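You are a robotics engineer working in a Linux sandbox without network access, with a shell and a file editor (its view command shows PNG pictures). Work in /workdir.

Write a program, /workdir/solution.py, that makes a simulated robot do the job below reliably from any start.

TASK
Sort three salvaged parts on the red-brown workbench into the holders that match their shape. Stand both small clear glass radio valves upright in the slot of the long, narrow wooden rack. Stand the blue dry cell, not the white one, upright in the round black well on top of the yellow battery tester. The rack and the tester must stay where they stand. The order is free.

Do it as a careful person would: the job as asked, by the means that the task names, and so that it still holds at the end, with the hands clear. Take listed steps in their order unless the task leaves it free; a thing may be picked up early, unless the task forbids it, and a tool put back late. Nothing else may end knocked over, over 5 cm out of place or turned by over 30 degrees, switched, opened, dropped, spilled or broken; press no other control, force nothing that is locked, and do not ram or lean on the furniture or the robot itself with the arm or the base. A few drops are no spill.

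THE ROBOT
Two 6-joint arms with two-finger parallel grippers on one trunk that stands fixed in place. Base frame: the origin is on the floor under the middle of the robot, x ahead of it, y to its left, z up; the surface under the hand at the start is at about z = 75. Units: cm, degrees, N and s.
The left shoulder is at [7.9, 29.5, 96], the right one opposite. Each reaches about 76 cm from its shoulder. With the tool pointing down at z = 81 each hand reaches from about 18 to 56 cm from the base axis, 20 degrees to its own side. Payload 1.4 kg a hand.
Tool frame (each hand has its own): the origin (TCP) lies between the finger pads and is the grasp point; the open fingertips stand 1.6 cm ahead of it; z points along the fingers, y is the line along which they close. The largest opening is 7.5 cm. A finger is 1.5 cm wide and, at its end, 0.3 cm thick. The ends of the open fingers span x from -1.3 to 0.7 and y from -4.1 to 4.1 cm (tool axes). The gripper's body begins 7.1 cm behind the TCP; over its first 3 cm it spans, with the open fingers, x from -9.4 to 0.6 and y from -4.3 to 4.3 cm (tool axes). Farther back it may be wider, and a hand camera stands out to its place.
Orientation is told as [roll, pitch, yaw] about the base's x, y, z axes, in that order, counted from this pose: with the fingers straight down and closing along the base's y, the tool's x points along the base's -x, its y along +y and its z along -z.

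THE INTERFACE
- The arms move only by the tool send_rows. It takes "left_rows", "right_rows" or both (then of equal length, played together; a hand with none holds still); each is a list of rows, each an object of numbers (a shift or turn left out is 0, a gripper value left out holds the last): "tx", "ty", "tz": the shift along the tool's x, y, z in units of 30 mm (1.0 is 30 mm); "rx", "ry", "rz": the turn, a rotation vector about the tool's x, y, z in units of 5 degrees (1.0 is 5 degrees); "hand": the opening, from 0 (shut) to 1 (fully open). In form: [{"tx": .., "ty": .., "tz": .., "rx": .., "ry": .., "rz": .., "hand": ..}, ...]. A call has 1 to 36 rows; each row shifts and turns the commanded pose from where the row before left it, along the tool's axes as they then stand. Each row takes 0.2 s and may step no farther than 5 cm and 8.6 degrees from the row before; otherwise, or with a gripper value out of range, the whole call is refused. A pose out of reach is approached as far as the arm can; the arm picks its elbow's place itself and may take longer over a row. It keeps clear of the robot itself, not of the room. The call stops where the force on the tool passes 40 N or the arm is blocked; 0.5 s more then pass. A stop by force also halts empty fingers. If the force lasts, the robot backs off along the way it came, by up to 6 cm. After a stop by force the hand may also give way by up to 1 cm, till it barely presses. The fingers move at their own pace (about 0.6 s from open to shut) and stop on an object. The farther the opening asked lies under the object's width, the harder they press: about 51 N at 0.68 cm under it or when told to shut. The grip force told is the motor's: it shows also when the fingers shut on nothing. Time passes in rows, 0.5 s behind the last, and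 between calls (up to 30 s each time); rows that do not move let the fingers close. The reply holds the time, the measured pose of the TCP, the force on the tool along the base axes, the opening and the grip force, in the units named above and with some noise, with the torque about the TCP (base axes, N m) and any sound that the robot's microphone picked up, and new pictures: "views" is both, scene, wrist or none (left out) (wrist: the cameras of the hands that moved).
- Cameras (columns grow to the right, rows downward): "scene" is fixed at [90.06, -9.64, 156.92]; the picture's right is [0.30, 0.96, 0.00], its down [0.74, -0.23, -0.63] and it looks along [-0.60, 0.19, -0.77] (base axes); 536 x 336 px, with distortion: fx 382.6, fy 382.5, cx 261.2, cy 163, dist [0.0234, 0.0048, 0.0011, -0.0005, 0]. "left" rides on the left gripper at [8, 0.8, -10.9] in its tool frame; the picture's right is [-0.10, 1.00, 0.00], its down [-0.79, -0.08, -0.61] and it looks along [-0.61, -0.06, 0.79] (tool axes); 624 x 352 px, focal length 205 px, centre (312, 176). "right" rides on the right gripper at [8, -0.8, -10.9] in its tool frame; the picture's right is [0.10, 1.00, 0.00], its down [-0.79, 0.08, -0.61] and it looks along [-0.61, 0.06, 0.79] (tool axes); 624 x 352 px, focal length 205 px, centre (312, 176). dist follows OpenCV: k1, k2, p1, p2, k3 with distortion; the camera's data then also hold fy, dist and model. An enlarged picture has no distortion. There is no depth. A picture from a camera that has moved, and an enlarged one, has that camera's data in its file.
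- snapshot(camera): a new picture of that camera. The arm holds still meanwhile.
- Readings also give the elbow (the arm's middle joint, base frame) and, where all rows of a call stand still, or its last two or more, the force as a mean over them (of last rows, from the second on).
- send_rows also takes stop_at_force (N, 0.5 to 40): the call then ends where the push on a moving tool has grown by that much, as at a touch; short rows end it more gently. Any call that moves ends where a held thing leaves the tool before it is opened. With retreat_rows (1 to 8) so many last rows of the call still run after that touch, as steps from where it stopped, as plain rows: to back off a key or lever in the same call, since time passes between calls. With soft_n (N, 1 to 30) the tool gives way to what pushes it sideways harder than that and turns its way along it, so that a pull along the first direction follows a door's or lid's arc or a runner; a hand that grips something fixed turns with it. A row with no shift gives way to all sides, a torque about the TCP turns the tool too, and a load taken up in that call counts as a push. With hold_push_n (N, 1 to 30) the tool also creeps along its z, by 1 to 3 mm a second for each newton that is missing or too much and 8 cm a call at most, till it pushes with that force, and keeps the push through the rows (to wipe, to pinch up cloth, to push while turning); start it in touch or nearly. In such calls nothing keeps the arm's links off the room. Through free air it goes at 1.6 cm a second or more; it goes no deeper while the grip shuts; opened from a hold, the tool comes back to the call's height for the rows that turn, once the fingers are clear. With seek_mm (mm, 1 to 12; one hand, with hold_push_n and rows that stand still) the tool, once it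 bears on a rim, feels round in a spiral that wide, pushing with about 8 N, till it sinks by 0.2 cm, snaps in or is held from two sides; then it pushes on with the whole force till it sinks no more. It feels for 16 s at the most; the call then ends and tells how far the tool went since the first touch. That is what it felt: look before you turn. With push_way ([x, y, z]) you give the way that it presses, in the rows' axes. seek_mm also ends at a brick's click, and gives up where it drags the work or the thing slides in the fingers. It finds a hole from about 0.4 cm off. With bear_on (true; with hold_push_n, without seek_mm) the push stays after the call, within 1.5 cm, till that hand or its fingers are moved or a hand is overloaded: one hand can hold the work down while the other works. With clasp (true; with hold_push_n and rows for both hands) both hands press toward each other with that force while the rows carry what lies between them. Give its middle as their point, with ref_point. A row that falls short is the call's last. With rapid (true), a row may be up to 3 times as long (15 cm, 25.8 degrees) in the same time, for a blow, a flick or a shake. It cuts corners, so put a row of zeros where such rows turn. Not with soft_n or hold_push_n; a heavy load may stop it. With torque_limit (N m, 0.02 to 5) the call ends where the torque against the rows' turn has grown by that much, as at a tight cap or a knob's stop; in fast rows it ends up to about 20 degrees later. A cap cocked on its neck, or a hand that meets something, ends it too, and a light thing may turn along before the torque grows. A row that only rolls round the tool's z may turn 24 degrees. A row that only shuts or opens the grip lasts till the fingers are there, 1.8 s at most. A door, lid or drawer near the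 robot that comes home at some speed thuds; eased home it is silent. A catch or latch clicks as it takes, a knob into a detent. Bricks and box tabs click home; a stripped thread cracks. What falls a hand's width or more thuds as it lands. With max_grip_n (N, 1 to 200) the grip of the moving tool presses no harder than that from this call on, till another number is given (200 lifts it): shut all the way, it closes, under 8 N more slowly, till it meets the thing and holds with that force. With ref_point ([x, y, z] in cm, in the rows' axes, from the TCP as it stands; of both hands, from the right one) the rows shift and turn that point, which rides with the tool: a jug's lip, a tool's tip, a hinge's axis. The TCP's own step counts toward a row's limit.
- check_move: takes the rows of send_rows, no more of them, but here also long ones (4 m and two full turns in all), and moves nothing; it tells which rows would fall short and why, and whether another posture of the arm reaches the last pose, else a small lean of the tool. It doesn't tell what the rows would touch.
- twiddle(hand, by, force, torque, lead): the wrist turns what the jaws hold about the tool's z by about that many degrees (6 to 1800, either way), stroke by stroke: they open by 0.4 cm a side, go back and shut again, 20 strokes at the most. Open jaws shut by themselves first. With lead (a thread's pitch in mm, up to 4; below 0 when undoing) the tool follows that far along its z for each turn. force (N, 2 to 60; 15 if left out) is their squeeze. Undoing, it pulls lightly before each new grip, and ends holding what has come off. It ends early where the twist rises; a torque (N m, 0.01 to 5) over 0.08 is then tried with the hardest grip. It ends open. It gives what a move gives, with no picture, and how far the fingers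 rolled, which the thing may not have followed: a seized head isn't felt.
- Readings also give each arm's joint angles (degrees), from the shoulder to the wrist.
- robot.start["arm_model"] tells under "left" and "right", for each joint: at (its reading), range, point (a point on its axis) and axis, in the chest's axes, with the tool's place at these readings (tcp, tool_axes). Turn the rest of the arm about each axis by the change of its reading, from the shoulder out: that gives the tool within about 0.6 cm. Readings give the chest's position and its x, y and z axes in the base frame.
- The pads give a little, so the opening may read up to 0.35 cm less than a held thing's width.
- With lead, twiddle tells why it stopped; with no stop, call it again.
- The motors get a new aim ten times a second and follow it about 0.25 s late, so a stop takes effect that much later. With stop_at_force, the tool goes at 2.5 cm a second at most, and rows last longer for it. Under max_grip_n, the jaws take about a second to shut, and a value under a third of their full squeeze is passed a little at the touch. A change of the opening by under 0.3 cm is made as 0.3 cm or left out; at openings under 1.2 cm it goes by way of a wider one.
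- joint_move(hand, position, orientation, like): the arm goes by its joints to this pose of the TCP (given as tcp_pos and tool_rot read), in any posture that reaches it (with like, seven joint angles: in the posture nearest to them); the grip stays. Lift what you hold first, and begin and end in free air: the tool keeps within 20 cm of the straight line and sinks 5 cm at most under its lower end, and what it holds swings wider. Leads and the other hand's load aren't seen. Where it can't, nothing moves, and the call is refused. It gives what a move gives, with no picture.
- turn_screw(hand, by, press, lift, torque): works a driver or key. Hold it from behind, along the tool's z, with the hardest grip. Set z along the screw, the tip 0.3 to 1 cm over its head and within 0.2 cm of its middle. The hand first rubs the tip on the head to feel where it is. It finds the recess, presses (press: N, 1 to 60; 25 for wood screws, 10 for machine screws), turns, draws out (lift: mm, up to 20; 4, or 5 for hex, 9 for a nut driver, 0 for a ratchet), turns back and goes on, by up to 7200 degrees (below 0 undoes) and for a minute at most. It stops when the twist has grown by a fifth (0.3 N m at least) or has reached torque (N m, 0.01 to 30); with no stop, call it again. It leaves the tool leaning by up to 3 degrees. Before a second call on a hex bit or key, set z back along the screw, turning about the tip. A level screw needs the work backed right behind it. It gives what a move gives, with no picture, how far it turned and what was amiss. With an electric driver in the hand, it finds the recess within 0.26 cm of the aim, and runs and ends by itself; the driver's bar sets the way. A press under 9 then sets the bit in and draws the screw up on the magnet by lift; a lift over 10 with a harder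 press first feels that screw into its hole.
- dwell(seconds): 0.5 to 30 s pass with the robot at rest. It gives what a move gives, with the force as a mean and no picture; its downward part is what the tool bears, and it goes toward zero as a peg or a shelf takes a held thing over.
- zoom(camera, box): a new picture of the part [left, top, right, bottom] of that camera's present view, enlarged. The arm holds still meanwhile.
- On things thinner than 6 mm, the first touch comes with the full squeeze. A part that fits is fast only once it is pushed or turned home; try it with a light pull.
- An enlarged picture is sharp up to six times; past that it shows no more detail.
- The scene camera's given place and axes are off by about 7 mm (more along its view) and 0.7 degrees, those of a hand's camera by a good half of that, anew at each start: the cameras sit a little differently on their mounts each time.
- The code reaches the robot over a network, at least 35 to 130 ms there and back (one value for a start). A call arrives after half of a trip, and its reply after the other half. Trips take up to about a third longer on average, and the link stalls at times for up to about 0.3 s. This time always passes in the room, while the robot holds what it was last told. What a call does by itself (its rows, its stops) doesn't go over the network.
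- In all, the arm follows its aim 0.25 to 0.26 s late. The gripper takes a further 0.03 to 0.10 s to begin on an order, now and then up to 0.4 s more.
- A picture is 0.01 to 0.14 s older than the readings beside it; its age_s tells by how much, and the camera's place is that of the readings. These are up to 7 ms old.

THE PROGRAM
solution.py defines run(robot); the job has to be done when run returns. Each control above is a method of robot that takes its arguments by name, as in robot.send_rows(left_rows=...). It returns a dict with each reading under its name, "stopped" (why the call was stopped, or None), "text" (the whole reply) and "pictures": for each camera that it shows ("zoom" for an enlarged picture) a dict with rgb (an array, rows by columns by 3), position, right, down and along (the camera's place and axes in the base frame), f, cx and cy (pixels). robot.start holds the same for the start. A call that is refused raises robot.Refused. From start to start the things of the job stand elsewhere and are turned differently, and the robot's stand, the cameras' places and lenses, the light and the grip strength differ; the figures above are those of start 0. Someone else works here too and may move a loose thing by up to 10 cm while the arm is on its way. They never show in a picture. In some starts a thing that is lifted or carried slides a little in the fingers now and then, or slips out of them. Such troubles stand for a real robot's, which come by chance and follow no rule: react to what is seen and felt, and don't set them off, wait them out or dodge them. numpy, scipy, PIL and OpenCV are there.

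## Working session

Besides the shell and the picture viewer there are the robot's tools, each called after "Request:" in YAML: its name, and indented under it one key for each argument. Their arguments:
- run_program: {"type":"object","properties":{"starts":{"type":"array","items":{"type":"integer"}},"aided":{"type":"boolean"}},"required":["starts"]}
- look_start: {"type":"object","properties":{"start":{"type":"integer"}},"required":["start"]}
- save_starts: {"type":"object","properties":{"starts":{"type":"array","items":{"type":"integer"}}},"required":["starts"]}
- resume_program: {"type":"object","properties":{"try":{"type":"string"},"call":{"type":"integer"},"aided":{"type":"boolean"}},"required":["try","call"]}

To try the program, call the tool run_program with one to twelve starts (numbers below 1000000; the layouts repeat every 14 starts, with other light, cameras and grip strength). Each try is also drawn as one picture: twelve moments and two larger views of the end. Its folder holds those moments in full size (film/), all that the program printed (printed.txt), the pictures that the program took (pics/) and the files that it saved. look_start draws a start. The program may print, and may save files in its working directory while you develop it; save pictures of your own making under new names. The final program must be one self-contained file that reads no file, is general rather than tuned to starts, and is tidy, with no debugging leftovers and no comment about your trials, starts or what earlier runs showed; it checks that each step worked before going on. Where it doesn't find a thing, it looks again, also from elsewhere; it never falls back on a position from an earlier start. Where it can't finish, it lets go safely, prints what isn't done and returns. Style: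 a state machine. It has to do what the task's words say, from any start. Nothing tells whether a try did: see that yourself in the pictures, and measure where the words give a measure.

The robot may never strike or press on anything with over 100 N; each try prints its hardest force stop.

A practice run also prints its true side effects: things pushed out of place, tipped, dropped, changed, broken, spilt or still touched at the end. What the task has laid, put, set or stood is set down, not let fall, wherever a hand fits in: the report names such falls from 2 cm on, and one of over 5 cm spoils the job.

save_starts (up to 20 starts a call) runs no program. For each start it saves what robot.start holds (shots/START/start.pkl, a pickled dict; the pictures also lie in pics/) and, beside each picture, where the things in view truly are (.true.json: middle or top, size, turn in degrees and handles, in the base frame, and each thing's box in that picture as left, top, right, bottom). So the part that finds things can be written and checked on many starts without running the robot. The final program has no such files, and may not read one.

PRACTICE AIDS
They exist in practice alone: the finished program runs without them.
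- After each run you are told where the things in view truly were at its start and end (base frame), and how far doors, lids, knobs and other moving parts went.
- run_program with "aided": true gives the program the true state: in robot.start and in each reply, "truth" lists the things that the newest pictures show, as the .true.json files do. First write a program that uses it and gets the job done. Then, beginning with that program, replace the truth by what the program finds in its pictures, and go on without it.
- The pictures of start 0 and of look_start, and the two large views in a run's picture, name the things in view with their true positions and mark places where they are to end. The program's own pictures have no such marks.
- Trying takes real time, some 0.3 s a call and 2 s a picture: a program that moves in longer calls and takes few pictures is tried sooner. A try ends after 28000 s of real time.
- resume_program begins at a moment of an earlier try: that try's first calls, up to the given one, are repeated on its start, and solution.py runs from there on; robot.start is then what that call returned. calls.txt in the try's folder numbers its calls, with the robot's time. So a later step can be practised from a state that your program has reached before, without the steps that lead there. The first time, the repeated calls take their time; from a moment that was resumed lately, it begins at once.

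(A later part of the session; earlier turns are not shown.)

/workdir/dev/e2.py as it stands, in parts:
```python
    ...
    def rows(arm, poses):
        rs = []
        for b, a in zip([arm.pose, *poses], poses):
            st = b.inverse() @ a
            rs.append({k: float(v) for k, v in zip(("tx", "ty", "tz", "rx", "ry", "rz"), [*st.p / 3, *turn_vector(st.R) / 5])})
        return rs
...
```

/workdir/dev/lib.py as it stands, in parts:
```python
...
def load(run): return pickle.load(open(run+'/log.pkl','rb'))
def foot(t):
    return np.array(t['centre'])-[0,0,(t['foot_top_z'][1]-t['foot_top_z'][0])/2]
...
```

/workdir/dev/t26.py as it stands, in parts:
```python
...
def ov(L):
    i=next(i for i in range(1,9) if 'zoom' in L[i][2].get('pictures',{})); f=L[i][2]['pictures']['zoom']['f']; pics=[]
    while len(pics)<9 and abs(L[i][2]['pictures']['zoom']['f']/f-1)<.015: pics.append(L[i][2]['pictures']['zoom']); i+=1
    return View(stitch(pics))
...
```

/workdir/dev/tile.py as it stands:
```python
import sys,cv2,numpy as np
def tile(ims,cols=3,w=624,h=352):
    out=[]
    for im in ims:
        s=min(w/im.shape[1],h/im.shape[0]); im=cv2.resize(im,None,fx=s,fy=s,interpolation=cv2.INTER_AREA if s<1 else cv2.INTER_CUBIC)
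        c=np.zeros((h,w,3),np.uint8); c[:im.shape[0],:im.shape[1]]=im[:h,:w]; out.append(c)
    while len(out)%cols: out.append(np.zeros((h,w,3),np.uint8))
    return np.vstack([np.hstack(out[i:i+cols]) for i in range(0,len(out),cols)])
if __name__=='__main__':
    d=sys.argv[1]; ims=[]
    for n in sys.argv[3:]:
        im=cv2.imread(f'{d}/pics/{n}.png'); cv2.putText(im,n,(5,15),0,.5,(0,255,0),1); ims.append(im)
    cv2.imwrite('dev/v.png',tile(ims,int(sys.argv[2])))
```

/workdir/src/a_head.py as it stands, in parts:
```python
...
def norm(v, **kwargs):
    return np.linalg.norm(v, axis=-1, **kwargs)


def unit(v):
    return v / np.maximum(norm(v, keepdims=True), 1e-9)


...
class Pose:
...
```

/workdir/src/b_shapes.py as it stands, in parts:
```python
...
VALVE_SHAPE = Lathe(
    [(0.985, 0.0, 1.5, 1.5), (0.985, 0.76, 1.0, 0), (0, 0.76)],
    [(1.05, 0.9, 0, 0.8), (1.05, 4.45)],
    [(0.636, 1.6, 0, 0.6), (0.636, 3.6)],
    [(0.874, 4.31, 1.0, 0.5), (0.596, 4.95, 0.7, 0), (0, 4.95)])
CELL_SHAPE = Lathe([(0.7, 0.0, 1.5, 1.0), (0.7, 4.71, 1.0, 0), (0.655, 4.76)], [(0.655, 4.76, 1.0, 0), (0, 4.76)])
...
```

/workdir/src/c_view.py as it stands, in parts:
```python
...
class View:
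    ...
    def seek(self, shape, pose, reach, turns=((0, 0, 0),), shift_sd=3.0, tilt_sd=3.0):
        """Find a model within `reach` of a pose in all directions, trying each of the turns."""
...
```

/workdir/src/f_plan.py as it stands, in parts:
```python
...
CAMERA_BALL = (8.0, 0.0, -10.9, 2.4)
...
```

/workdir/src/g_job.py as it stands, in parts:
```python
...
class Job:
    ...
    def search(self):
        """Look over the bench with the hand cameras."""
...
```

```bash
cd /workdir/dev; cat > t27.py <<'EOF'
from lib import *
o=pickle.load(open(sorted(glob.glob('/workdir/runs/014_*/cm.pkl'))[-1],'rb')); rows=[]
for y,z,lean,sw,poses,r in o:
    m=re.search(r'\(row (\d+): ([^;]*);',r['text']); 
    if not m: print(y,z,lean,sw,r['text'][:60]); continue
    k=int(m.group(1))-1; p=Pose(*poses[k][:2]); sh=re.search(r'short by ([\d.]+)',r['text'])
    rows.append((y,z,lean,sw,p.p[0],*p(CAMERA_BALL[:3])[[0,2]],*p([0,0,-19])[[0,2]],poses[k][2],float(sh.group(1)) if sh else -1,m.group(2)[-12:]))
for r in rows:
    if r[3]!=0 or r[2]!=36: print(' '.join(f'{x:5.1f}' if not isinstance(x,str) else x for x in r))
EOF
python3 t27.py | awk '{printf "%s%s", $0, (NR%2? "  |  ":"\n")}' | sed 's/\.0 / /g; s/  */ /g'
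```

```text
25 88 20 -36 every row is in reach | 10 88 20 -36 every row is in reach
10 88 20 0 every row is in reach | 10 88 20 36 every row is in reach
10 88 36 -36 every row is in reach | 10 88 36 0 every row is in reach
10 88 36 36 every row is in reach | 10 88 52 -36 every row is in reach
10 88 52 36 every row is in reach | -5 88 20 -36 every row is in reach
-5 88 20 0 every row is in reach | -5 88 20 36 every row is in reach
-5 88 36 -36 every row is in reach | -5 88 36 0 every row is in reach
-5 88 36 36 every row is in reach | -5 88 52 -36 every row is in reach
-5 88 52 0 every row is in reach | -5 88 52 36 every row is in reach
 25 79 20 -36 22 15.3 86.5 18.1 96.9 38 1.7 robot's body | 25 79 20 0 26 15.1 86.5 19.7 96.9 35.5 1.8 robot's body
 25 79 20 36 26 15.6 86.5 20 96.9 34.7 1.1 robot's body | 25 79 36 -36 24 16 83.1 17.1 94.4 -1 2.3 robot's body
 25 79 36 36 30 18.3 83.1 19.8 94.4 36.1 1.1 robot's body | 25 79 52 -36 26 17.3 79.4 16.4 90.7 -1 1 robot's body
 25 79 52 0 30 16.8 79.4 15.3 90.7 -1 2 he shoulder) | 25 79 52 36 30 17.7 79.4 16.3 90.7 40.3 1.5 robot's body
 25 88 20 0 24 13.2 95.5 17.7 105.9 31.2 1.8 robot's body | 25 88 20 36 18 7.1 95.5 11.7 105.9 33.6 1.9 robot's body
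 25 88 36 -36 16 10.1 92.1 10.9 103.4 36.2 1.4 robot's body | 25 88 36 36 18 5.5 92.1 7.1 103.4 36 0.7 robot's body
 25 88 52 -36 18 11 88.4 10.2 99.7 37.4 0.5 robot's body | 25 88 52 0 24 11 88.4 9.6 99.7 -1 1.6 robot's body
 25 88 52 36 24 11.3 88.4 10 99.7 37.7 0.8 robot's body | 10 79 20 -36 22 21.5 86.5 21.7 96.9 30.1 0.7 robot's body
 10 79 20 0 22 15 86.5 17.9 96.9 30.9 2.2 robot's body | 10 79 20 36 26 14.9 86.5 19.6 96.9 27.5 0.9 robot's body
 10 79 36 -36 22 21.4 83.1 21.5 94.4 35.1 0.9 robot's body | 10 79 36 36 30 17.1 83.1 18.9 94.4 29.9 1.6 robot's body
 10 79 52 -36 22 21.4 79.4 21.3 90.7 39.4 1 robot's body | 10 79 52 0 28 18 79.4 16.9 90.7 40.1 0.4 robot's body
 10 79 52 36 30 16.5 79.4 15.1 90.7 34.5 2.1 robot's body | 10 88 52 0 16 10 88.4 9.3 99.7 -1 2.3 robot's body
 -5 79 20 -36 22 24.2 86.5 23.3 96.9 17.7 1 robot's body | -5 79 20 0 22 17.3 86.5 19.3 96.9 18.5 1.2 robot's body
 -5 79 20 36 26 15.7 86.5 20.1 96.9 15.9 1.2 robot's body | -5 79 36 -36 22 24.6 83.1 24.2 94.4 22.9 0.4 robot's body
 -5 79 36 36 30 17.9 83.1 19.5 94.4 19.1 1 robot's body | -5 79 52 -36 20 23.3 79.4 23.7 90.7 28.4 2 robot's body
 -5 79 52 0 22 16.4 79.4 15.8 90.7 31.3 2.3 robot's body | -5 79 52 36 30 17.3 79.4 15.9 90.7 23.9 1.7 robot's body
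```

```bash
cd /workdir/dev; cat > t28.py <<'EOF'
from t26 import *
class Top(Lathe):
    def __init__(s,sh,z): s.profiles=sh.profiles; s.z=z
    def outline(s,e,sp): r=super().outline(e,sp); return r[r[:,2]>s.z]
E={'valve':[],'cell':[]}; A={'valve':[],'cell':[]}
for run in sorted(glob.glob('/workdir/runs/01[123]_*'),key=lambda s:int(s.split('start')[1])):
    L=load(run); F=pickle.load(open(run+'/fits.pkl','rb')); best=lambda i:max([f for f in F if f[0]==i],key=lambda f:f[3],default=None)
    for i in range(1,len(L)):
        if L[i][0]=='RELEASE' and L[i-1][0]=='INSERT':
            p,h=best(i-3),best(i-2)
            if not p or not h or h[2] not in('rack','well'): continue
            e=(p[4]-h[4])@h[5]; T_=L[i-3][2]['truth']+L[i-2][2]['truth']
            ht=[t for t in T_ if t['name']==('valve rack' if p[2]=='valve' else 'battery tester well') and 'top' in t][0]
            pt=min([t for t in T_ if ('valve' in t['name'] or 'cell' in t['name']) and 'foot_top_z' in t and 'rack' not in t['name']],key=lambda t:norm(t['centre']-p[4]))
            d=np.array(pt['centre'])-ht['top']; d[2]=0; d=d@h[5]; s=unit((p[4]-p[6])*[1,1,0])@h[5]
            err=(e-d)[:2]; rel=best(i+3)
            E[p[2]].append((err[1]*np.sign(s[1]) if p[2]=='valve' else err@s[:2],e[2]-(0.5 if p[2]=='valve' else 0),h[3],rel[3] if rel else np.nan))
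            j=next((j for j in range(i,len(L)) if L[j][0]=='SURVEY' and 'zoom' in L[j][2].get('pictures',{})),None)
            if j and p[2] and L[j+5][0]=='SURVEY':
                sh=Top(VALVE_SHAPE,1.2) if p[2]=='valve' else Top(CELL_SHAPE,1.5); q=Pose(foot(pt))
                A[p[2]].append([vv.seek(sh,q,2.5,shift_sd=[1,1,.4],tilt_sd=4).score for vv in (ov([None]+L[j:]),ov(L))])
for k in E: a=np.array(E[k]); print(k,len(a),'radial err, height err, holder score, release score\n mean',np.nanmean(a,0),'sd',np.nanstd(a,0),'min',np.nanmin(a,0),'max',np.nanmax(a,0)); print(' scene there',np.sort(np.array(A[k])[:,0]),'\n empty',np.sort(np.array(A[k])[:,1]))
EOF
time python3 t28.py
```

```text
valve 28 radial err, height err, holder score, release score
 mean [-0.09  0.14  0.73  0.57] sd [0.17 0.04 0.09 0.04] min [-0.54  0.07  0.52  0.47] max [0.14 0.22 0.86 0.63]
 scene there [0.47 0.48 0.5  0.51 0.53 0.53 0.54 0.54 0.54 0.56 0.57 0.57 0.57 0.57 0.58 0.58 0.59 0.59 0.62 0.62 0.64 0.66] 
 empty [0.02 0.03 0.09 0.12 0.14 0.16 0.17 0.18 0.2  0.2  0.2  0.21 0.22 0.23 0.26 0.27 0.28 0.31 0.38 0.38 0.41 0.46]
cell 14 radial err, height err, holder score, release score
 mean [0.01 0.17 0.85 0.8 ] sd [0.16 0.14 0.03 0.05] min [-0.45  0.06  0.78  0.62] max [0.24 0.63 0.9  0.85]
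 scene there [0.75 0.77 0.79 0.79 0.8  0.81] 
 empty [0.33 0.36 0.37 0.4  0.4  0.46]
real	0m9.338s
user	0m13.889s
sys	0m1.488s
```

```bash
cd /workdir; wc -l src/*.py; cat src/a_head.py src/b_shapes.py src/c_view.py
```

```text
   64 src/a_head.py
  106 src/b_shapes.py
  220 src/c_view.py
  172 src/d_arm.py
  117 src/e_things.py
  130 src/f_plan.py
  301 src/g_job.py
 1110 total
"""Stand two radio valves in their rack and the blue dry cell in the tester's well.

Lengths are in cm and angles in degrees. Things are found by matching the outlines of
simple solid models to enlarged pictures. The arms are too soft to be placed by their
readings alone, so each grasp and each insertion is steered by what the hand camera sees.
"""
from dataclasses import dataclass, field
from enum import Enum, auto
from itertools import product

import cv2
import numpy as np
from scipy.spatial.transform import Rotation

UP = np.array([0.0, 0.0, 1.0])
BENCH_Z = 75.0


def norm(v, **kwargs):
    return np.linalg.norm(v, axis=-1, **kwargs)


def unit(v):
    return v / np.maximum(norm(v, keepdims=True), 1e-9)


def turn(vector):
    """The rotation matrix of a rotation vector."""
    return cv2.Rodrigues(np.radians(np.asarray(vector, float)))[0]


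def turn_vector(matrix):
    return Rotation.from_matrix(matrix).as_rotvec(degrees=True)


def grid(*axes):
    return np.stack(np.meshgrid(*axes, indexing="ij"), -1).reshape(-1, len(axes)).astype(float)


def span(reach, step):
    count = int(round(reach / step))
    return np.arange(-count, count + 1) * step


@dataclass
class Pose:
    p: np.ndarray
    R: np.ndarray = field(default_factory=lambda: np.eye(3))

    def __call__(self, points):
        return np.asarray(points, float) @ self.R.T + self.p

    def __matmul__(self, other):
        return Pose(self(other.p), self.R @ other.R)

    def inverse(self):
        return Pose(-self.R.T @ self.p, self.R.T)

    def shifted(self, shift):
        return Pose(self.p + shift, self.R)

    @property
    def axis(self):
        return self.R[:, 2]


# ---------------------------------------------------------------- models of the things

class Shape:
    """A model whose outline, seen from `eye`, is rows of point, tangent and weight.
    It is matched to the picture's `tone`; if `signed`, that is higher inside the outline."""

    signed = False
    grain = 0.1

    def tone(self, rgb):
        return rgb

    def outline(self, eye, spacing):
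        return np.vstack(list(self.strokes(eye, spacing)))

    @staticmethod
    def line(a, b, weight, spacing):
        a, b = np.array(a, float), np.array(b, float)
        count = max(1, round(norm(b - a) / spacing))
        t = (np.arange(count)[:, None] + 0.5) / count
        return np.c_[a + t * (b - a), np.tile(unit(b - a), (count, 1)), np.full(count, weight)]

    @staticmethod
    def arc(r, z, middle, half, weight, spacing):
        count = max(1, round(2 * half * r / spacing))
        a = middle + half * ((2 * np.arange(count) + 1) / count - 1)
        c, s, one = np.cos(a), np.sin(a), np.ones(count)
        return np.c_[r * c, r * s, z * one, -s, c, 0 * one, weight * one]


class Lathe(Shape):
    """Solids of revolution. A profile runs from foot to top; each of its rows holds a
    radius, a height, the weight of the rim there and that of the wall above the rim."""

    def __init__(self, *profiles):
        self.profiles = profiles

    def strokes(self, eye, spacing):
        distance, bearing = np.hypot(eye[0], eye[1]), np.arctan2(eye[1], eye[0])
        for profile in self.profiles:
            below = 0.0
            for (r, z, rim, wall), (r1, z1, *_) in zip(profile, profile[1:]):
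                cosine = (r + (r1 - r) * (eye[2] - z) / max(z1 - z, 1e-6)) / max(distance, 1e-6)
                half = np.arccos(np.clip(cosine, -1, 1))
                if rim and max(half, below) > 0:
                    yield self.arc(r, z, bearing, max(half, below), rim, spacing)
                if wall and 0 < half < np.pi:
                    for a in (bearing - half, bearing + half):
                        c, s = np.cos(a), np.sin(a)
                        yield self.line((r * c, r * s, z), (r1 * c, r1 * s, z1), wall, spacing)
                below = half


class Block(Shape):
    """A wooden box with rounded edges, of which only the silhouette is used."""

    signed = True
    grain = 0.25

    def __init__(self, size, rounding):
        self.half, self.rounding = np.array(size) / 2, rounding

    def tone(self, rgb):
        """Higher on tan wood than on the red-brown top, in shade as in glare."""
        r, g, b = np.moveaxis(rgb, -1, 0)
        return (150 * np.minimum((g - b - 0.37 * (r - b)) / (r + 25), 0.12))[..., None]

    def strokes(self, eye, spacing):
        centre, core, axes = self.half[2] * UP, self.half - self.rounding, np.eye(3)
        for i, first, second in product(range(3), (-1, 1), (-1, 1)):
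            j, k = (i + 1) % 3, (i + 2) % 3
            middle = centre + first * core[j] * axes[j] + second * core[k] * axes[k]
            if ((eye - middle)[j] * first > 0) != ((eye - middle)[k] * second > 0):
                out = unit(np.cross(axes[i], eye - middle))
                sense = np.sign(out @ (middle - centre))
                middle, arm = middle + sense * self.rounding * out, sense * core[i] * axes[i]
                yield self.line(middle - arm, middle + arm, 1.0 if i == 0 else 2.5, spacing)


class Fingers(Shape):
    """The silhouettes of both fingers' ends in the tool frame, at a given opening."""

    RIDGE = np.array([(0.7, 0.93, -2.0), (0.7, 0.55, -0.17), (0.7, 0.24, 1.55),
                      (0.62, 0, 1.57), (-0.55, 0, 1.57), (-3.26, 0, -2.0)])
    WEIGHTS = (1, 1, 4, 1, 1)

    def __init__(self, opening):
        self.opening = opening

    def strokes(self, eye, spacing):
        for side in (-1, 1):
            points = (self.RIDGE + [0, self.opening / 2, 0]) * [1, side, 1]
            for a, b, weight in zip(points, points[1:], self.WEIGHTS):
                yield self.line(a, b, weight, spacing)


VALVE_SHAPE = Lathe(
    [(0.985, 0.0, 1.5, 1.5), (0.985, 0.76, 1.0, 0), (0, 0.76)],
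    [(1.05, 0.9, 0, 0.8), (1.05, 4.45)],
    [(0.636, 1.6, 0, 0.6), (0.636, 3.6)],
    [(0.874, 4.31, 1.0, 0.5), (0.596, 4.95, 0.7, 0), (0, 4.95)])
CELL_SHAPE = Lathe([(0.7, 0.0, 1.5, 1.0), (0.7, 4.71, 1.0, 0), (0.655, 4.76)], [(0.655, 4.76, 1.0, 0), (0, 4.76)])
WELL_SHAPE = Lathe([(1.382, 0.0, 1.0, 1.0), (1.382, 1.614, 1.0, 0), (0.878, 1.614, 1.0, 0), (0, 1.614)])
RACK_SHAPE = Block((19.0, 4.05, 1.89), 0.25)


# ---------------------------------------------------------------- matching models to pictures

BLOCK = 4.0


def sample(image, uv):
    uv = uv.astype(np.float32)
    return cv2.remap(image, uv[..., 0], uv[..., 1], cv2.INTER_LINEAR, borderMode=cv2.BORDER_REPLICATE)


def cache_per_view(method):
    def cached(view, *key):
        if (method, key) not in view.cache:
            view.cache[method, key] = method(view, *key)
        return view.cache[method, key]
    return cached


@dataclass
class Match:
    pose: Pose
    score: float


class View:
    """One undistorted picture with the pose of its camera."""

    def __init__(self, picture):
        axes = np.array([picture[key] for key in ("right", "down", "along")], float).T
        self.camera = Pose(np.array(picture["position"], float), Rotation.from_matrix(axes).as_matrix())
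        self.f, self.centre = picture["f"], np.array([picture["cx"], picture["cy"]]) - 0.5
        self.rgb = picture["rgb"].astype(np.float32)
        self.size = np.array(self.rgb.shape[1::-1])
        self.hidden = np.zeros(self.rgb.shape[:2], np.uint8)
        self.cache = {}

    def project(self, points):
        local = (points - self.camera.p) @ self.camera.R
        return self.centre + self.f * local[..., :2] / np.maximum(local[..., 2:], 1.0)

    def ray(self, uv):
        uv = (np.asarray(uv, float) - self.centre) / self.f
        return unit(np.concatenate([uv, np.ones_like(uv[..., :1])], -1) @ self.camera.R.T)

    def inside(self, uv, margin=2):
        return np.all((uv > margin) & (uv < self.size - 1 - margin), -1)

    def scale(self, point):
        """Pixels per cm at a point."""
        return self.f / max((point - self.camera.p) @ self.camera.axis, 1.0)

    def colours(self, points):
        """The red, green and blue values seen at points in space."""
        return sample(self.rgb, self.project(points)[None])[0].T

    def hide(self, points):
        """Leave what these points enclose out of later fits."""
        cv2.fillConvexPoly(self.hidden, cv2.convexHull(self.project(points).round().astype(np.int32)), 1)

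    def trace(self, shape, pose, spacing):
        """A model's outline as points in space, pixels, normals in the picture and weights."""
        rows = shape.outline(pose.inverse()(self.camera.p), spacing)
        points = pose(rows[:, :3])
        uv = self.project(points)
        along = self.project(points + 0.01 * rows[:, 3:6] @ pose.R.T) - uv
        weight = rows[:, 6] * np.minimum(norm(along) / (0.01 * self.scale(pose.p)), 1.0)
        return points, uv, unit(along)[:, ::-1] * [1, -1], weight

    @cache_per_view
    def toned(self, shape, blur):
        return shape.tone(cv2.GaussianBlur(self.rgb, (0, 0), blur))

    def edge_peaks(self, shape, uv, normal, reach):
        """Along each normal: where the colour steps lie, and how clear they are (0 to 1)."""
        t = np.arange(-reach - 2, reach + 3)
        across = uv[:, None] + t[:, None] * normal[:, None]
        along = (normal[:, ::-1] * [1, -1])[:, None]
        left, middle, right = (np.atleast_3d(sample(self.toned(shape, 0.8), across + k * along)) for k in (-1.5, 0, 1.5))
        profile = (left + middle + right) / 3
        step = profile[:, 2:] - profile[:, :-2]
        step = np.maximum(step[..., 0], 0) if shape.signed else norm(step)
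        before, here, after = step[:, :-2], step[:, 1:-1], step[:, 2:]
        offset = t[2:-2] + 0.5 * (before - after) / np.minimum(before - 2 * here + after, -1e-3)
        floor = 4 + 0.06 * profile[:, 2:-2].max(-1)
        sideways = norm(right - left)[:, 2:-2]
        clarity = here ** 2 / (here ** 2 + floor ** 2 + sideways ** 2)
        return offset, clarity * ((here > before) & (here >= after))

    def fit(self, shape, pose, shift_sd, tilt_sd, capture=0.15):
        """Refine a pose till the model's outline lies on the picture's edges. The standard
        deviations (base axes) say how far the pose may stray from the given one."""
        stiffness = np.diag(np.r_[np.broadcast_to(shift_sd, 3), np.broadcast_to(tilt_sd, 3)] ** -2.0)
        scale, start, score = self.scale(pose.p), pose, 0.0
        noise = 0.5 + 0.012 * scale
        for width in np.geomspace(max(capture * scale, 1.3 * noise), 1.3 * noise, 5):
            points, uv, normal, weight = self.trace(shape, pose, 1.3 * shape.grain)
            total = weight.sum()
            weight = weight * self.inside(uv) * (sample(self.hidden, uv[None])[0] == 0)
            if weight.sum() < 0.25 * total:
                return Match(start, 0.0)
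            offset, clarity = self.edge_peaks(shape, uv, normal, int(3 * width) + 1)
            arms = points - pose.p
            moves = [np.broadcast_to(e, arms.shape) for e in np.eye(3)]
            moves += [np.cross(np.radians(e), arms) for e in np.eye(3)]
            slope = np.stack([np.sum((self.project(points + 0.01 * m) - uv) * normal, -1) for m in moves], -1) / 0.01
            strayed, change = np.r_[pose.p - start.p, turn_vector(pose.R @ start.R.T)], np.zeros(6)
            for _ in range(4):
                pull = clarity * np.exp(-0.5 * ((offset - (slope @ change)[:, None]) / width) ** 2)
                best = np.arange(len(uv)), pull.argmax(1)
                w = weight * pull[best] * 25 / (total * noise ** 2)
                change = np.linalg.solve((slope.T * w) @ slope + stiffness,
                                         (slope.T * w) @ offset[best] - stiffness @ strayed)
            pose = Pose(pose.p + change[:3], turn(change[3:]) @ pose.R)
            score = weight @ pull[best] / max(weight.sum(), 0.6 * total)
        return Match(pose, float(score))

    @cache_per_view
    def edge_field(self, shape, blur):
        """Edge normals that fade where edges are faint; of doubled angle unless signed."""
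        image = self.toned(shape, blur)
        image = image / 80 if shape.signed else np.log(image + 30)
        gx, gy = (np.atleast_3d(cv2.Sobel(image, cv2.CV_32F, *d)) * (blur / 8) for d in ((1, 0), (0, 1)))
        xx, yy, xy = (gx * gx).sum(2), (gy * gy).sum(2), (gx * gy).sum(2)
        power = (xx + yy + 0.07 ** 2)[..., None]
        return np.dstack([gx, gy]) / np.sqrt(power) if shape.signed else np.dstack([xx - yy, 2 * xy]) / power

    def sweep(self, shape, pose, shifts, step):
        """How well the outline lies on edges for each shift of the pose, shifts `step` apart."""
        edges = self.edge_field(shape, max(0.8, round(step * self.scale(pose.p)) / 2))
        points, _, normal, weight = self.trace(shape, pose, 3 * step)
        if not shape.signed:
            normal = np.c_[normal[:, 0] ** 2 - normal[:, 1] ** 2, 2 * normal[:, 0] * normal[:, 1]]
        wanted = (normal * weight[:, None] / weight.sum()).astype(np.float32).ravel()
        local = ((points - self.camera.p) @ self.camera.R).astype(np.float32)
        scores = []
        for chunk in np.array_split((shifts @ self.camera.R).astype(np.float32), len(shifts) // 8000 + 1):
            x, y, z = (chunk[:, k, None] + local[:, k] for k in range(3))
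            z = np.float32(self.f) / np.maximum(z, 1)
            u, v = x * z + float(self.centre[0]), y * z + float(self.centre[1])
            scores.append(cv2.remap(edges, u, v, cv2.INTER_LINEAR).reshape(len(chunk), -1) @ wanted)
        return np.concatenate(scores)

    def seek(self, shape, pose, reach, turns=((0, 0, 0),), shift_sd=3.0, tilt_sd=3.0):
        """Find a model within `reach` of a pose in all directions, trying each of the turns."""
        step, (points, uv, *_) = shape.grain, self.trace(shape, pose, 0.5)
        sight = unit(points.mean(0) - self.camera.p)
        across = unit(np.cross(sight, self.camera.R[:, 1]))
        depth_step = step * self.f / norm(uv.std(0)) / 1.7
        depths = span(reach, depth_step / 1.5)
        shifts = grid(depths, span(reach, step), span(reach, step))
        shifts = shifts @ np.array([sight, across, np.cross(across, sight)])
        starts = []
        for vector in turns:
            turned = Pose(pose.p, turn(vector) @ pose.R)
            scores = self.sweep(shape, turned, shifts, step).reshape(len(depths), -1)
            best = shifts.reshape(len(depths), -1, 3)[np.arange(len(depths)), scores.argmax(1)]
            starts += [Match(turned.shifted(shift), score) for shift, score in zip(best, scores.max(1))]
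        starts = sorted(starts, key=lambda m: -m.score)[:7]
        fits = [self.fit(shape, start.pose, shift_sd, tilt_sd, 1.5 * step) for start in starts]
        return max(fits, key=lambda m: m.score)

    def scan(self, shape, places, turns, count):
        """The best matches of a model among places on one level, given as blocks' centres."""
        step = 1.5 * shape.grain
        shifts = np.pad(grid(span(BLOCK / 2, step), span(BLOCK / 2, step)), ((0, 0), (0, 1)))
        starts = []
        for place, R in product(places[self.inside(self.project(places), -10)], turns):
            scores = self.sweep(shape, Pose(place, R), shifts, step)
            starts.append(Match(Pose(place + shifts[scores.argmax()], R), scores.max()))
        return apart(sorted(starts, key=lambda m: -m.score)[:4 * count], 1.0)[:count]


def apart(matches, distance):
    """The matches, best first, without those that lie near a better one."""
    kept = []
    for match in sorted(matches, key=lambda m: -m.score):
        if all(norm(match.pose.p - other.pose.p) > distance for other in kept):
            kept.append(match)
    return kept


def stitch(pictures):
    """Join enlarged pictures of one camera into one."""
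    f = min(p["f"] for p in pictures)
    corners = [(np.array([(0, 0), p["rgb"].shape[1::-1]]) - (p["cx"], p["cy"])) * f / p["f"] for p in pictures]
    low, high = np.min(corners, (0, 1)), np.max(corners, (0, 1))
    canvas = np.zeros((*np.ceil(high - low).astype(int)[::-1], 3), np.uint8)
    for picture, corner in zip(pictures, corners):
        k = f / picture["f"]
        warp = np.c_[k * np.eye(2), corner[0] - low + (k - 1) / 2]
        cv2.warpAffine(picture["rgb"], warp, canvas.shape[1::-1], canvas, borderMode=cv2.BORDER_TRANSPARENT)
    return dict(pictures[0], rgb=canvas, f=f, cx=-low[0], cy=-low[1])


class Camera:
    """Takes enlarged pictures; `wide` stands for the camera's whole present view."""

    def __init__(self, robot, name):
        self.robot, self.name = robot, name
        self.wide = View(robot.start["pictures"][name])

    def enlarge(self, middle, power):
        size = self.wide.size / power
        low = np.clip(middle - size / 2, 0, self.wide.size - size)
        box = [int(v) for v in (*low, *(low + size))]
        return self.robot.zoom(camera=self.name, box=box)["pictures"]["zoom"]

    def look(self, points, limit):
        """A view that just holds the points, enlarged `limit` times at the most."""
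        uv = np.clip(self.wide.project(points), 0, self.wide.size)
        power = np.clip(min(self.wide.size / (np.ptp(uv, axis=0) + 6)), 1.05, limit)
        return View(self.enlarge((uv.min(0) + uv.max(0)) / 2, power))

    def overview(self, places):
        """An enlarged view of all those parts of the picture in which places lie."""
        uv = self.wide.project(places)
        tiles = np.unique((3 * uv[self.wide.inside(uv)] / self.wide.size).astype(int), axis=0)
        return View(stitch([self.enlarge((tile + 0.5) / 3 * self.wide.size, 2.8) for tile in tiles]))
```

```bash
cd /workdir; cat src/d_arm.py src/e_things.py
```

```text
# ---------------------------------------------------------------- arms

FULL_OPENING = 7.5
CRUISE_Z = BENCH_Z + 13
FINGERS_DOWN = np.diag([-1.0, 1.0, -1.0])


def tool_rotation(yaw, lean):
    """Fingers that lean by `lean` from straight down toward the bearing `yaw`."""
    return turn(yaw * UP) @ turn([0, -lean, 0]) @ FINGERS_DOWN


def between(a, b, t):
    return Pose(a.p + t * (b.p - a.p), turn(t * turn_vector(b.R @ a.R.T)) @ a.R)


def difference(a, b):
    """The shift and the turn that lead from pose b to pose a."""
    return np.r_[a.p - b.p, turn_vector(a.R @ b.R.T)]


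class Linkage:
    """An arm's geometry. Its joints: bearing, shoulder, elbow, wrist pitch, swing and roll."""

    LOW = np.array([-140, -25, -155, -98, -80, -110])
    HIGH = np.array([140, 170, 0, 68, 80, 110])

    def __init__(self, model, chest):
        points, axes = np.array(model["point"]) + chest, np.array(model["axis"])
        wrist = points[5] + axes[5] * ((points[6] - points[5]) @ axes[5])
        self.base = np.r_[points[0, :2], points[1, 2]]
        self.offset = norm(points[1] - self.base)
        self.links = norm(np.diff([points[1], points[3], points[4], wrist], axis=0))
        self.wrist = np.array(model["tool_axes"]) @ (wrist - model["tcp"] - chest)

    def pose(self, joints):
        bearing, pitches = turn(joints[0] * UP), np.cumsum(joints[1:4])
        angles = np.radians(pitches)
        wrist = self.base + bearing @ [self.offset + self.links @ np.cos(angles), 0, self.links @ np.sin(angles)]
        R = tool_rotation(joints[0], pitches[2] + 90) @ turn([-joints[4], 0, 0]) @ turn(joints[5] * UP)
        return Pose(wrist - R @ self.wrist, R)

    def solve(self, pose):
        """The joint angles for a tool pose, and how much farther the arm could stretch."""
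        x, y, z = pose(self.wrist) - self.base
        bearing = np.arctan2(y, x)
        R = turn(-np.degrees(bearing) * UP) @ pose.R
        pitch = np.arctan2(R[2, 2], R[0, 2])
        upper, fore, last = self.links
        x, z = np.hypot(x, y) - self.offset - last * np.cos(pitch), z - last * np.sin(pitch)
        elbow = -np.arccos(np.clip((x * x + z * z - upper ** 2 - fore ** 2) / (2 * upper * fore), -1, 1))
        shoulder = np.arctan2(z, x) - np.arctan2(fore * np.sin(elbow), upper + fore * np.cos(elbow))
        pitch = (pitch - shoulder - elbow + np.pi) % (2 * np.pi) - np.pi
        joints = [bearing, shoulder, elbow, pitch, np.arcsin(np.clip(R[1, 2], -1, 1)), np.arctan2(R[1, 0], R[1, 1])]
        return np.degrees(joints), upper + fore - np.hypot(x, z)

    def slack(self, pose):
        """The reach to spare at a pose; below zero where the arm cannot take it."""
        joints, slack = self.solve(pose)
        return slack if np.all((joints > self.LOW) & (joints < self.HIGH)) else -1.0

    def bearing(self, point):
        return np.degrees(np.arctan2(*(point - self.base)[1::-1]))


class Arm:
    """One arm with its gripper and camera. Every move starts from the last reading."""

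    PLAY = np.array([0.13, 0.7, 0.38, 0.27, 0.15, 0.12])  # how far friction keeps each joint off its aim

    def __init__(self, robot, side):
        self.robot, self.side = robot, side
        self.linkage = Linkage(robot.start["arm_model"][side], np.array(robot.start["chest position"]))
        self.read(robot.start)
        self.strain = np.zeros(6)  # where each joint's aim lies within its play, -1 to 1
        self.camera = Camera(robot, side)
        self.mount = self.true_mount = self.pose.inverse() @ self.camera.wide.camera
        self.calibrated = False
        self.sign = np.sign(self.linkage.base[1])
        self.home = Pose(self.linkage.base + [22, 8 * self.sign, 4], tool_rotation(20 * self.sign, 5))

    def read(self, reply):
        rotation = Rotation.from_euler("xyz", reply[f"{self.side}_tool_rot"], degrees=True)
        self.pose = Pose(np.array(reply[f"{self.side}_tcp_pos"], float), rotation.as_matrix() @ FINGERS_DOWN)
        self.opening = reply[f"{self.side}_grip_width"]

    def send(self, aims, opening=None, **options):
        """Command a run of poses; False if the robot stopped it."""
        rows = []
        for before, aim in zip([self.pose, *aims], aims):
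            step = before.inverse() @ aim
            row = dict(zip(("tx", "ty", "tz", "rx", "ry", "rz"), [*step.p / 3, *turn_vector(step.R) / 5]))
            if opening is not None:
                row["hand"] = min(opening / FULL_OPENING, 1.0)
            rows.append({key: float(value) for key, value in row.items()})
            moved = self.linkage.solve(aim)[0] - self.linkage.solve(before)[0]
            self.strain = np.clip(self.strain + moved / self.PLAY, -1, 1)
        for first in range(0, len(rows), 36):
            reply = self.robot.send_rows(**{f"{self.side}_rows": rows[first:first + 36]}, **options)
            self.read(reply)
            if reply["stopped"]:
                return False
        return True

    def grip(self, opening, **options):
        return self.send([self.pose] * 3, opening, **options)

    def travel(self, *goals, opening=None, step=1.4, rest=5):
        """Go along straight lines, no joint hurried; False if the arm does not arrive."""
        aims, t = [], np.linspace(0, 1, 25)
        for start, goal in zip((self.pose, *goals), goals):
            joints = np.array([self.linkage.solve(between(start, goal, s))[0] for s in t])
            swings = (abs(np.diff(joints, axis=0)) / [1.3, 1.3, 1.3, 1.8, 1.8, 2.5]).max(1)
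            effort = np.r_[0, np.cumsum(np.maximum(swings, max(norm(goal.p - start.p), 0.1) * t[1]) / step)]
            marks = np.linspace(0, effort[-1], int(effort[-1]) + 2)[1:]
            aims += [between(start, goal, s) for s in np.interp(marks, effort, t)]
        return self.send(aims + aims[-1:] * rest, opening) and norm(self.pose.p - goals[-1].p) < 3

    def nudge(self, point, shift, rotation):
        """Shift a point of the tool by a little, roughly keeping `rotation`.

        A joint that reverses must first be taken through its play, which is inexact. So the
        joints that need not reverse are preferred, at the price of a slight tilt."""
        joints, held = self.linkage.solve(self.pose)[0], Pose(self.pose.inverse()(point))
        here = self.linkage.pose(joints) @ held
        slope = np.array([difference(self.linkage.pose(joints + 0.1 * e) @ held, here) for e in np.eye(6)]).T / 0.1
        weights = 1 / np.array([0.03, 0.03, 0.06, 1.0, 1.0, 1.0])
        A = np.vstack([slope * weights[:, None], np.eye(6) / 2.5])
        b = np.r_[np.r_[shift, np.clip(turn_vector(rotation @ here.R.T), -1.5, 1.5)] * weights, np.zeros(6)]
        options = []
        for used in grid(*[(0, 1)] * 6):
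            move = np.linalg.lstsq(A * used, b, rcond=None)[0] * used
            take_up = (np.sign(move) - self.strain) * self.PLAY * used
            options.append((np.sum((A @ move - b) ** 2) + np.sum((0.2 * A * take_up) ** 2), move + 0.9 * take_up))
        move = min(options, key=lambda option: option[0])[1]
        goal = self.pose @ self.linkage.pose(joints).inverse() @ self.linkage.pose(joints + move)
        count = 1 + int(abs(move).max() / 1.2)
        return self.send([between(self.pose, goal, (k + 1) / count) for k in range(count)] + [goal] * 2)

    def rise(self, height):
        """Lift the tool straight up to a height, if it is lower."""
        return self.pose.p[2] > height - 0.5 or self.travel(self.pose.shifted((height - self.pose.p[2]) * UP), rest=0)

    def park(self):
        if norm(self.pose.p - self.home.p) > 3:
            self.rise(CRUISE_Z + 2)
            self.travel(self.home, step=2.2, rest=0)

    def placed(self, view):
        """Put a view of the hand camera where that camera truly sits on the gripper."""
        self.pose = view.camera @ self.mount.inverse()
        view.camera = self.pose @ self.true_mount
        return view

    def look(self, points, limit=4.0):
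        self.camera.wide.camera = self.pose @ self.true_mount
        return self.placed(self.camera.look(points, limit))

    def overview(self, places):
        self.camera.wide.camera = self.pose @ self.true_mount
        return self.placed(self.camera.overview(places))

    def calibrate(self):
        """Find from the open fingertips how the camera sits on the gripper."""
        if not self.calibrated:
            half = self.opening / 2 + 1.5
            view = self.look(self.pose(grid([0.7], [-half, half], [-2.5, 3.5])))
            match = view.seek(Fingers(self.opening), self.pose, 1.4, shift_sd=1.0, tilt_sd=0.3)
            if match.score > 0.55:
                self.true_mount, self.calibrated = match.pose.inverse() @ view.camera, True


# ---------------------------------------------------------------- the things of the job

def drum(radius, foot, top, count=12):
    """Points round the two ends of an upright cylinder."""
    angles, heights = grid(np.arange(count) * 2 * np.pi / count, [foot, top]).T
    return np.c_[radius * np.cos(angles), radius * np.sin(angles), heights]


def is_bench(r, g, b):
    return (r - g > 0.12 * r) & (g - b < 0.55 * (r - b))


def is_yellow(r, g, b):
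    return (g > 0.72 * r) & (b < 0.75 * g) & (r > 0.85 * g) & (g > 70)


def flank(view, pose, radius, foot, top):
    """The colours on the side of a cylinder that faces the camera."""
    eye = pose.inverse()(view.camera.p)
    angles, heights = grid(np.arctan2(eye[1], eye[0]) + span(0.8, 0.2), np.linspace(foot, top, 8)).T
    return view.colours(pose(np.c_[radius * np.cos(angles), radius * np.sin(angles), heights]))


def blueness(view, pose):
    r, _, b = flank(view, pose, 0.7, 0.6, 4.3)
    return np.percentile((b - r) / (b + r + 30), 70)


def looks_like_valve(view, pose):
    ground = view.colours(pose(drum(2.0, 0, 0)))
    return np.median(flank(view, pose, 1.0, 0.2, 0.6)[0]) < 0.75 * np.percentile(ground[0], 70)


def looks_like_blue_cell(view, pose):
    return blueness(view, pose) > 0.04


def looks_like_white_cell(view, pose):
    return blueness(view, pose) <= 0.04


def looks_like_well(view, pose):
    return is_yellow(*view.colours(pose(drum(2.0, 0, 0)))).mean() > 0.3


def looks_like_rack(view, pose):
    r, g, b = view.colours(pose(grid(span(8, 1), span(1, 1), [1.0])))
    return np.mean((r > g) & (g > b) & (g - b < 0.75 * (r - b))) > 0.6


@dataclass(frozen=True, eq=False)
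class Kind:
    """What is known beforehand of a thing. Heights count from its origin."""

    name: str
    shape: Shape
    looks_right: object
    least_score: float
    radius: float
    height: float
    level: float = BENCH_Z  # the height of its origin
    length: float = 0.0  # of its middle line along x
    grip_height: float = 0.0  # parts only
    floor: float = 0.0  # holders only
    tolerance: float = 0.0  # holders only: how well a part must be centred before it is lowered

    def hull(self, margin=0.0):
        points = drum(self.radius + margin, -margin, self.height + margin)
        return points + np.sign(points[:, :1].round(6)) * [self.length / 2, 0, 0]


VALVE = Kind("valve", VALVE_SHAPE, looks_like_valve, 0.45, 1.05, 5.5, grip_height=3.8)
CELL = Kind("blue cell", CELL_SHAPE, looks_like_blue_cell, 0.5, 0.7, 4.9, grip_height=3.95)
WHITE_CELL = Kind("white cell", CELL_SHAPE, looks_like_white_cell, 0.55, 0.7, 4.9)
WELL = Kind("tester's well", WELL_SHAPE, looks_like_well, 0.55, 1.4, 1.6, level=BENCH_Z + 3, tolerance=0.09)
RACK = Kind("rack", RACK_SHAPE, looks_like_rack, 0.5, 2.2, 1.8, length=15.5, floor=0.5, tolerance=0.14)
SPOT = Kind("bench", None, None, 0, 0, 0, tolerance=0.5)
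HOLDER_OF = {VALVE: RACK, CELL: WELL}
WANTED = {RACK: 1, WELL: 1, VALVE: 2, CELL: 1}


@dataclass(eq=False)
class Thing:
    kind: Kind
    pose: Pose

    def posts(self):
        """Upright cylinders that cover the thing: rows of x, y, radius and top."""
        middles = self.pose(grid(span(self.kind.length / 2, 1.5), [0], [self.kind.height]))
        return np.c_[middles[:, :2], np.full(len(middles), self.kind.radius), middles[:, 2]]


def recognise(kind, camera, view, places, count, known=(), loose=False):
    """Up to `count` things of a kind: scan an overview, then confirm each in a close view.
    `loose` allows for a hand camera, whose height and tilt are less well known."""
    turns = [turn(yaw * UP) for yaw in (range(0, 180, 6) if kind.length else [0])]
    leeway = ([1, 1, 2.0], 3.0) if loose else ([1, 1, 0.4], [0.7, 0.7, 4])
    starts = [match for lift in ((-2.5, 0, 2.5) if loose else (0,))
              for match in view.scan(kind.shape, places + (kind.level - BENCH_Z + lift) * UP, turns, 12)]
    fits = [view.fit(kind.shape, start.pose, *leeway, 1.5 * kind.shape.grain) for start in starts]
    fits = [m for m in fits if m.score > 0.75 * kind.least_score and kind.looks_right(view, m.pose)
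            and all(norm((m.pose.p - thing.pose.p)[:2]) > 2.0 for thing in known)]
    found = []
    for match in apart(fits, 1.8 + kind.length / 2)[:count + 3]:
        close = camera.look(match.pose(kind.hull(1.5)), 6.0)
        match = close.fit(kind.shape, match.pose, *leeway, 1.5 * kind.shape.grain)
        if match.score > kind.least_score and kind.looks_right(close, match.pose):
            found.append(match)
        if sum(m.score > kind.least_score + 0.1 for m in found) >= count:
            break
    return [Thing(kind, levelled(match.pose, kind.level)) for match in apart(found, 1.8)[:count]]


def levelled(pose, z):
    return Pose(np.r_[pose.p[:2], z], turn(np.degrees(np.arctan2(pose.R[1, 0], pose.R[0, 0])) * UP))
```

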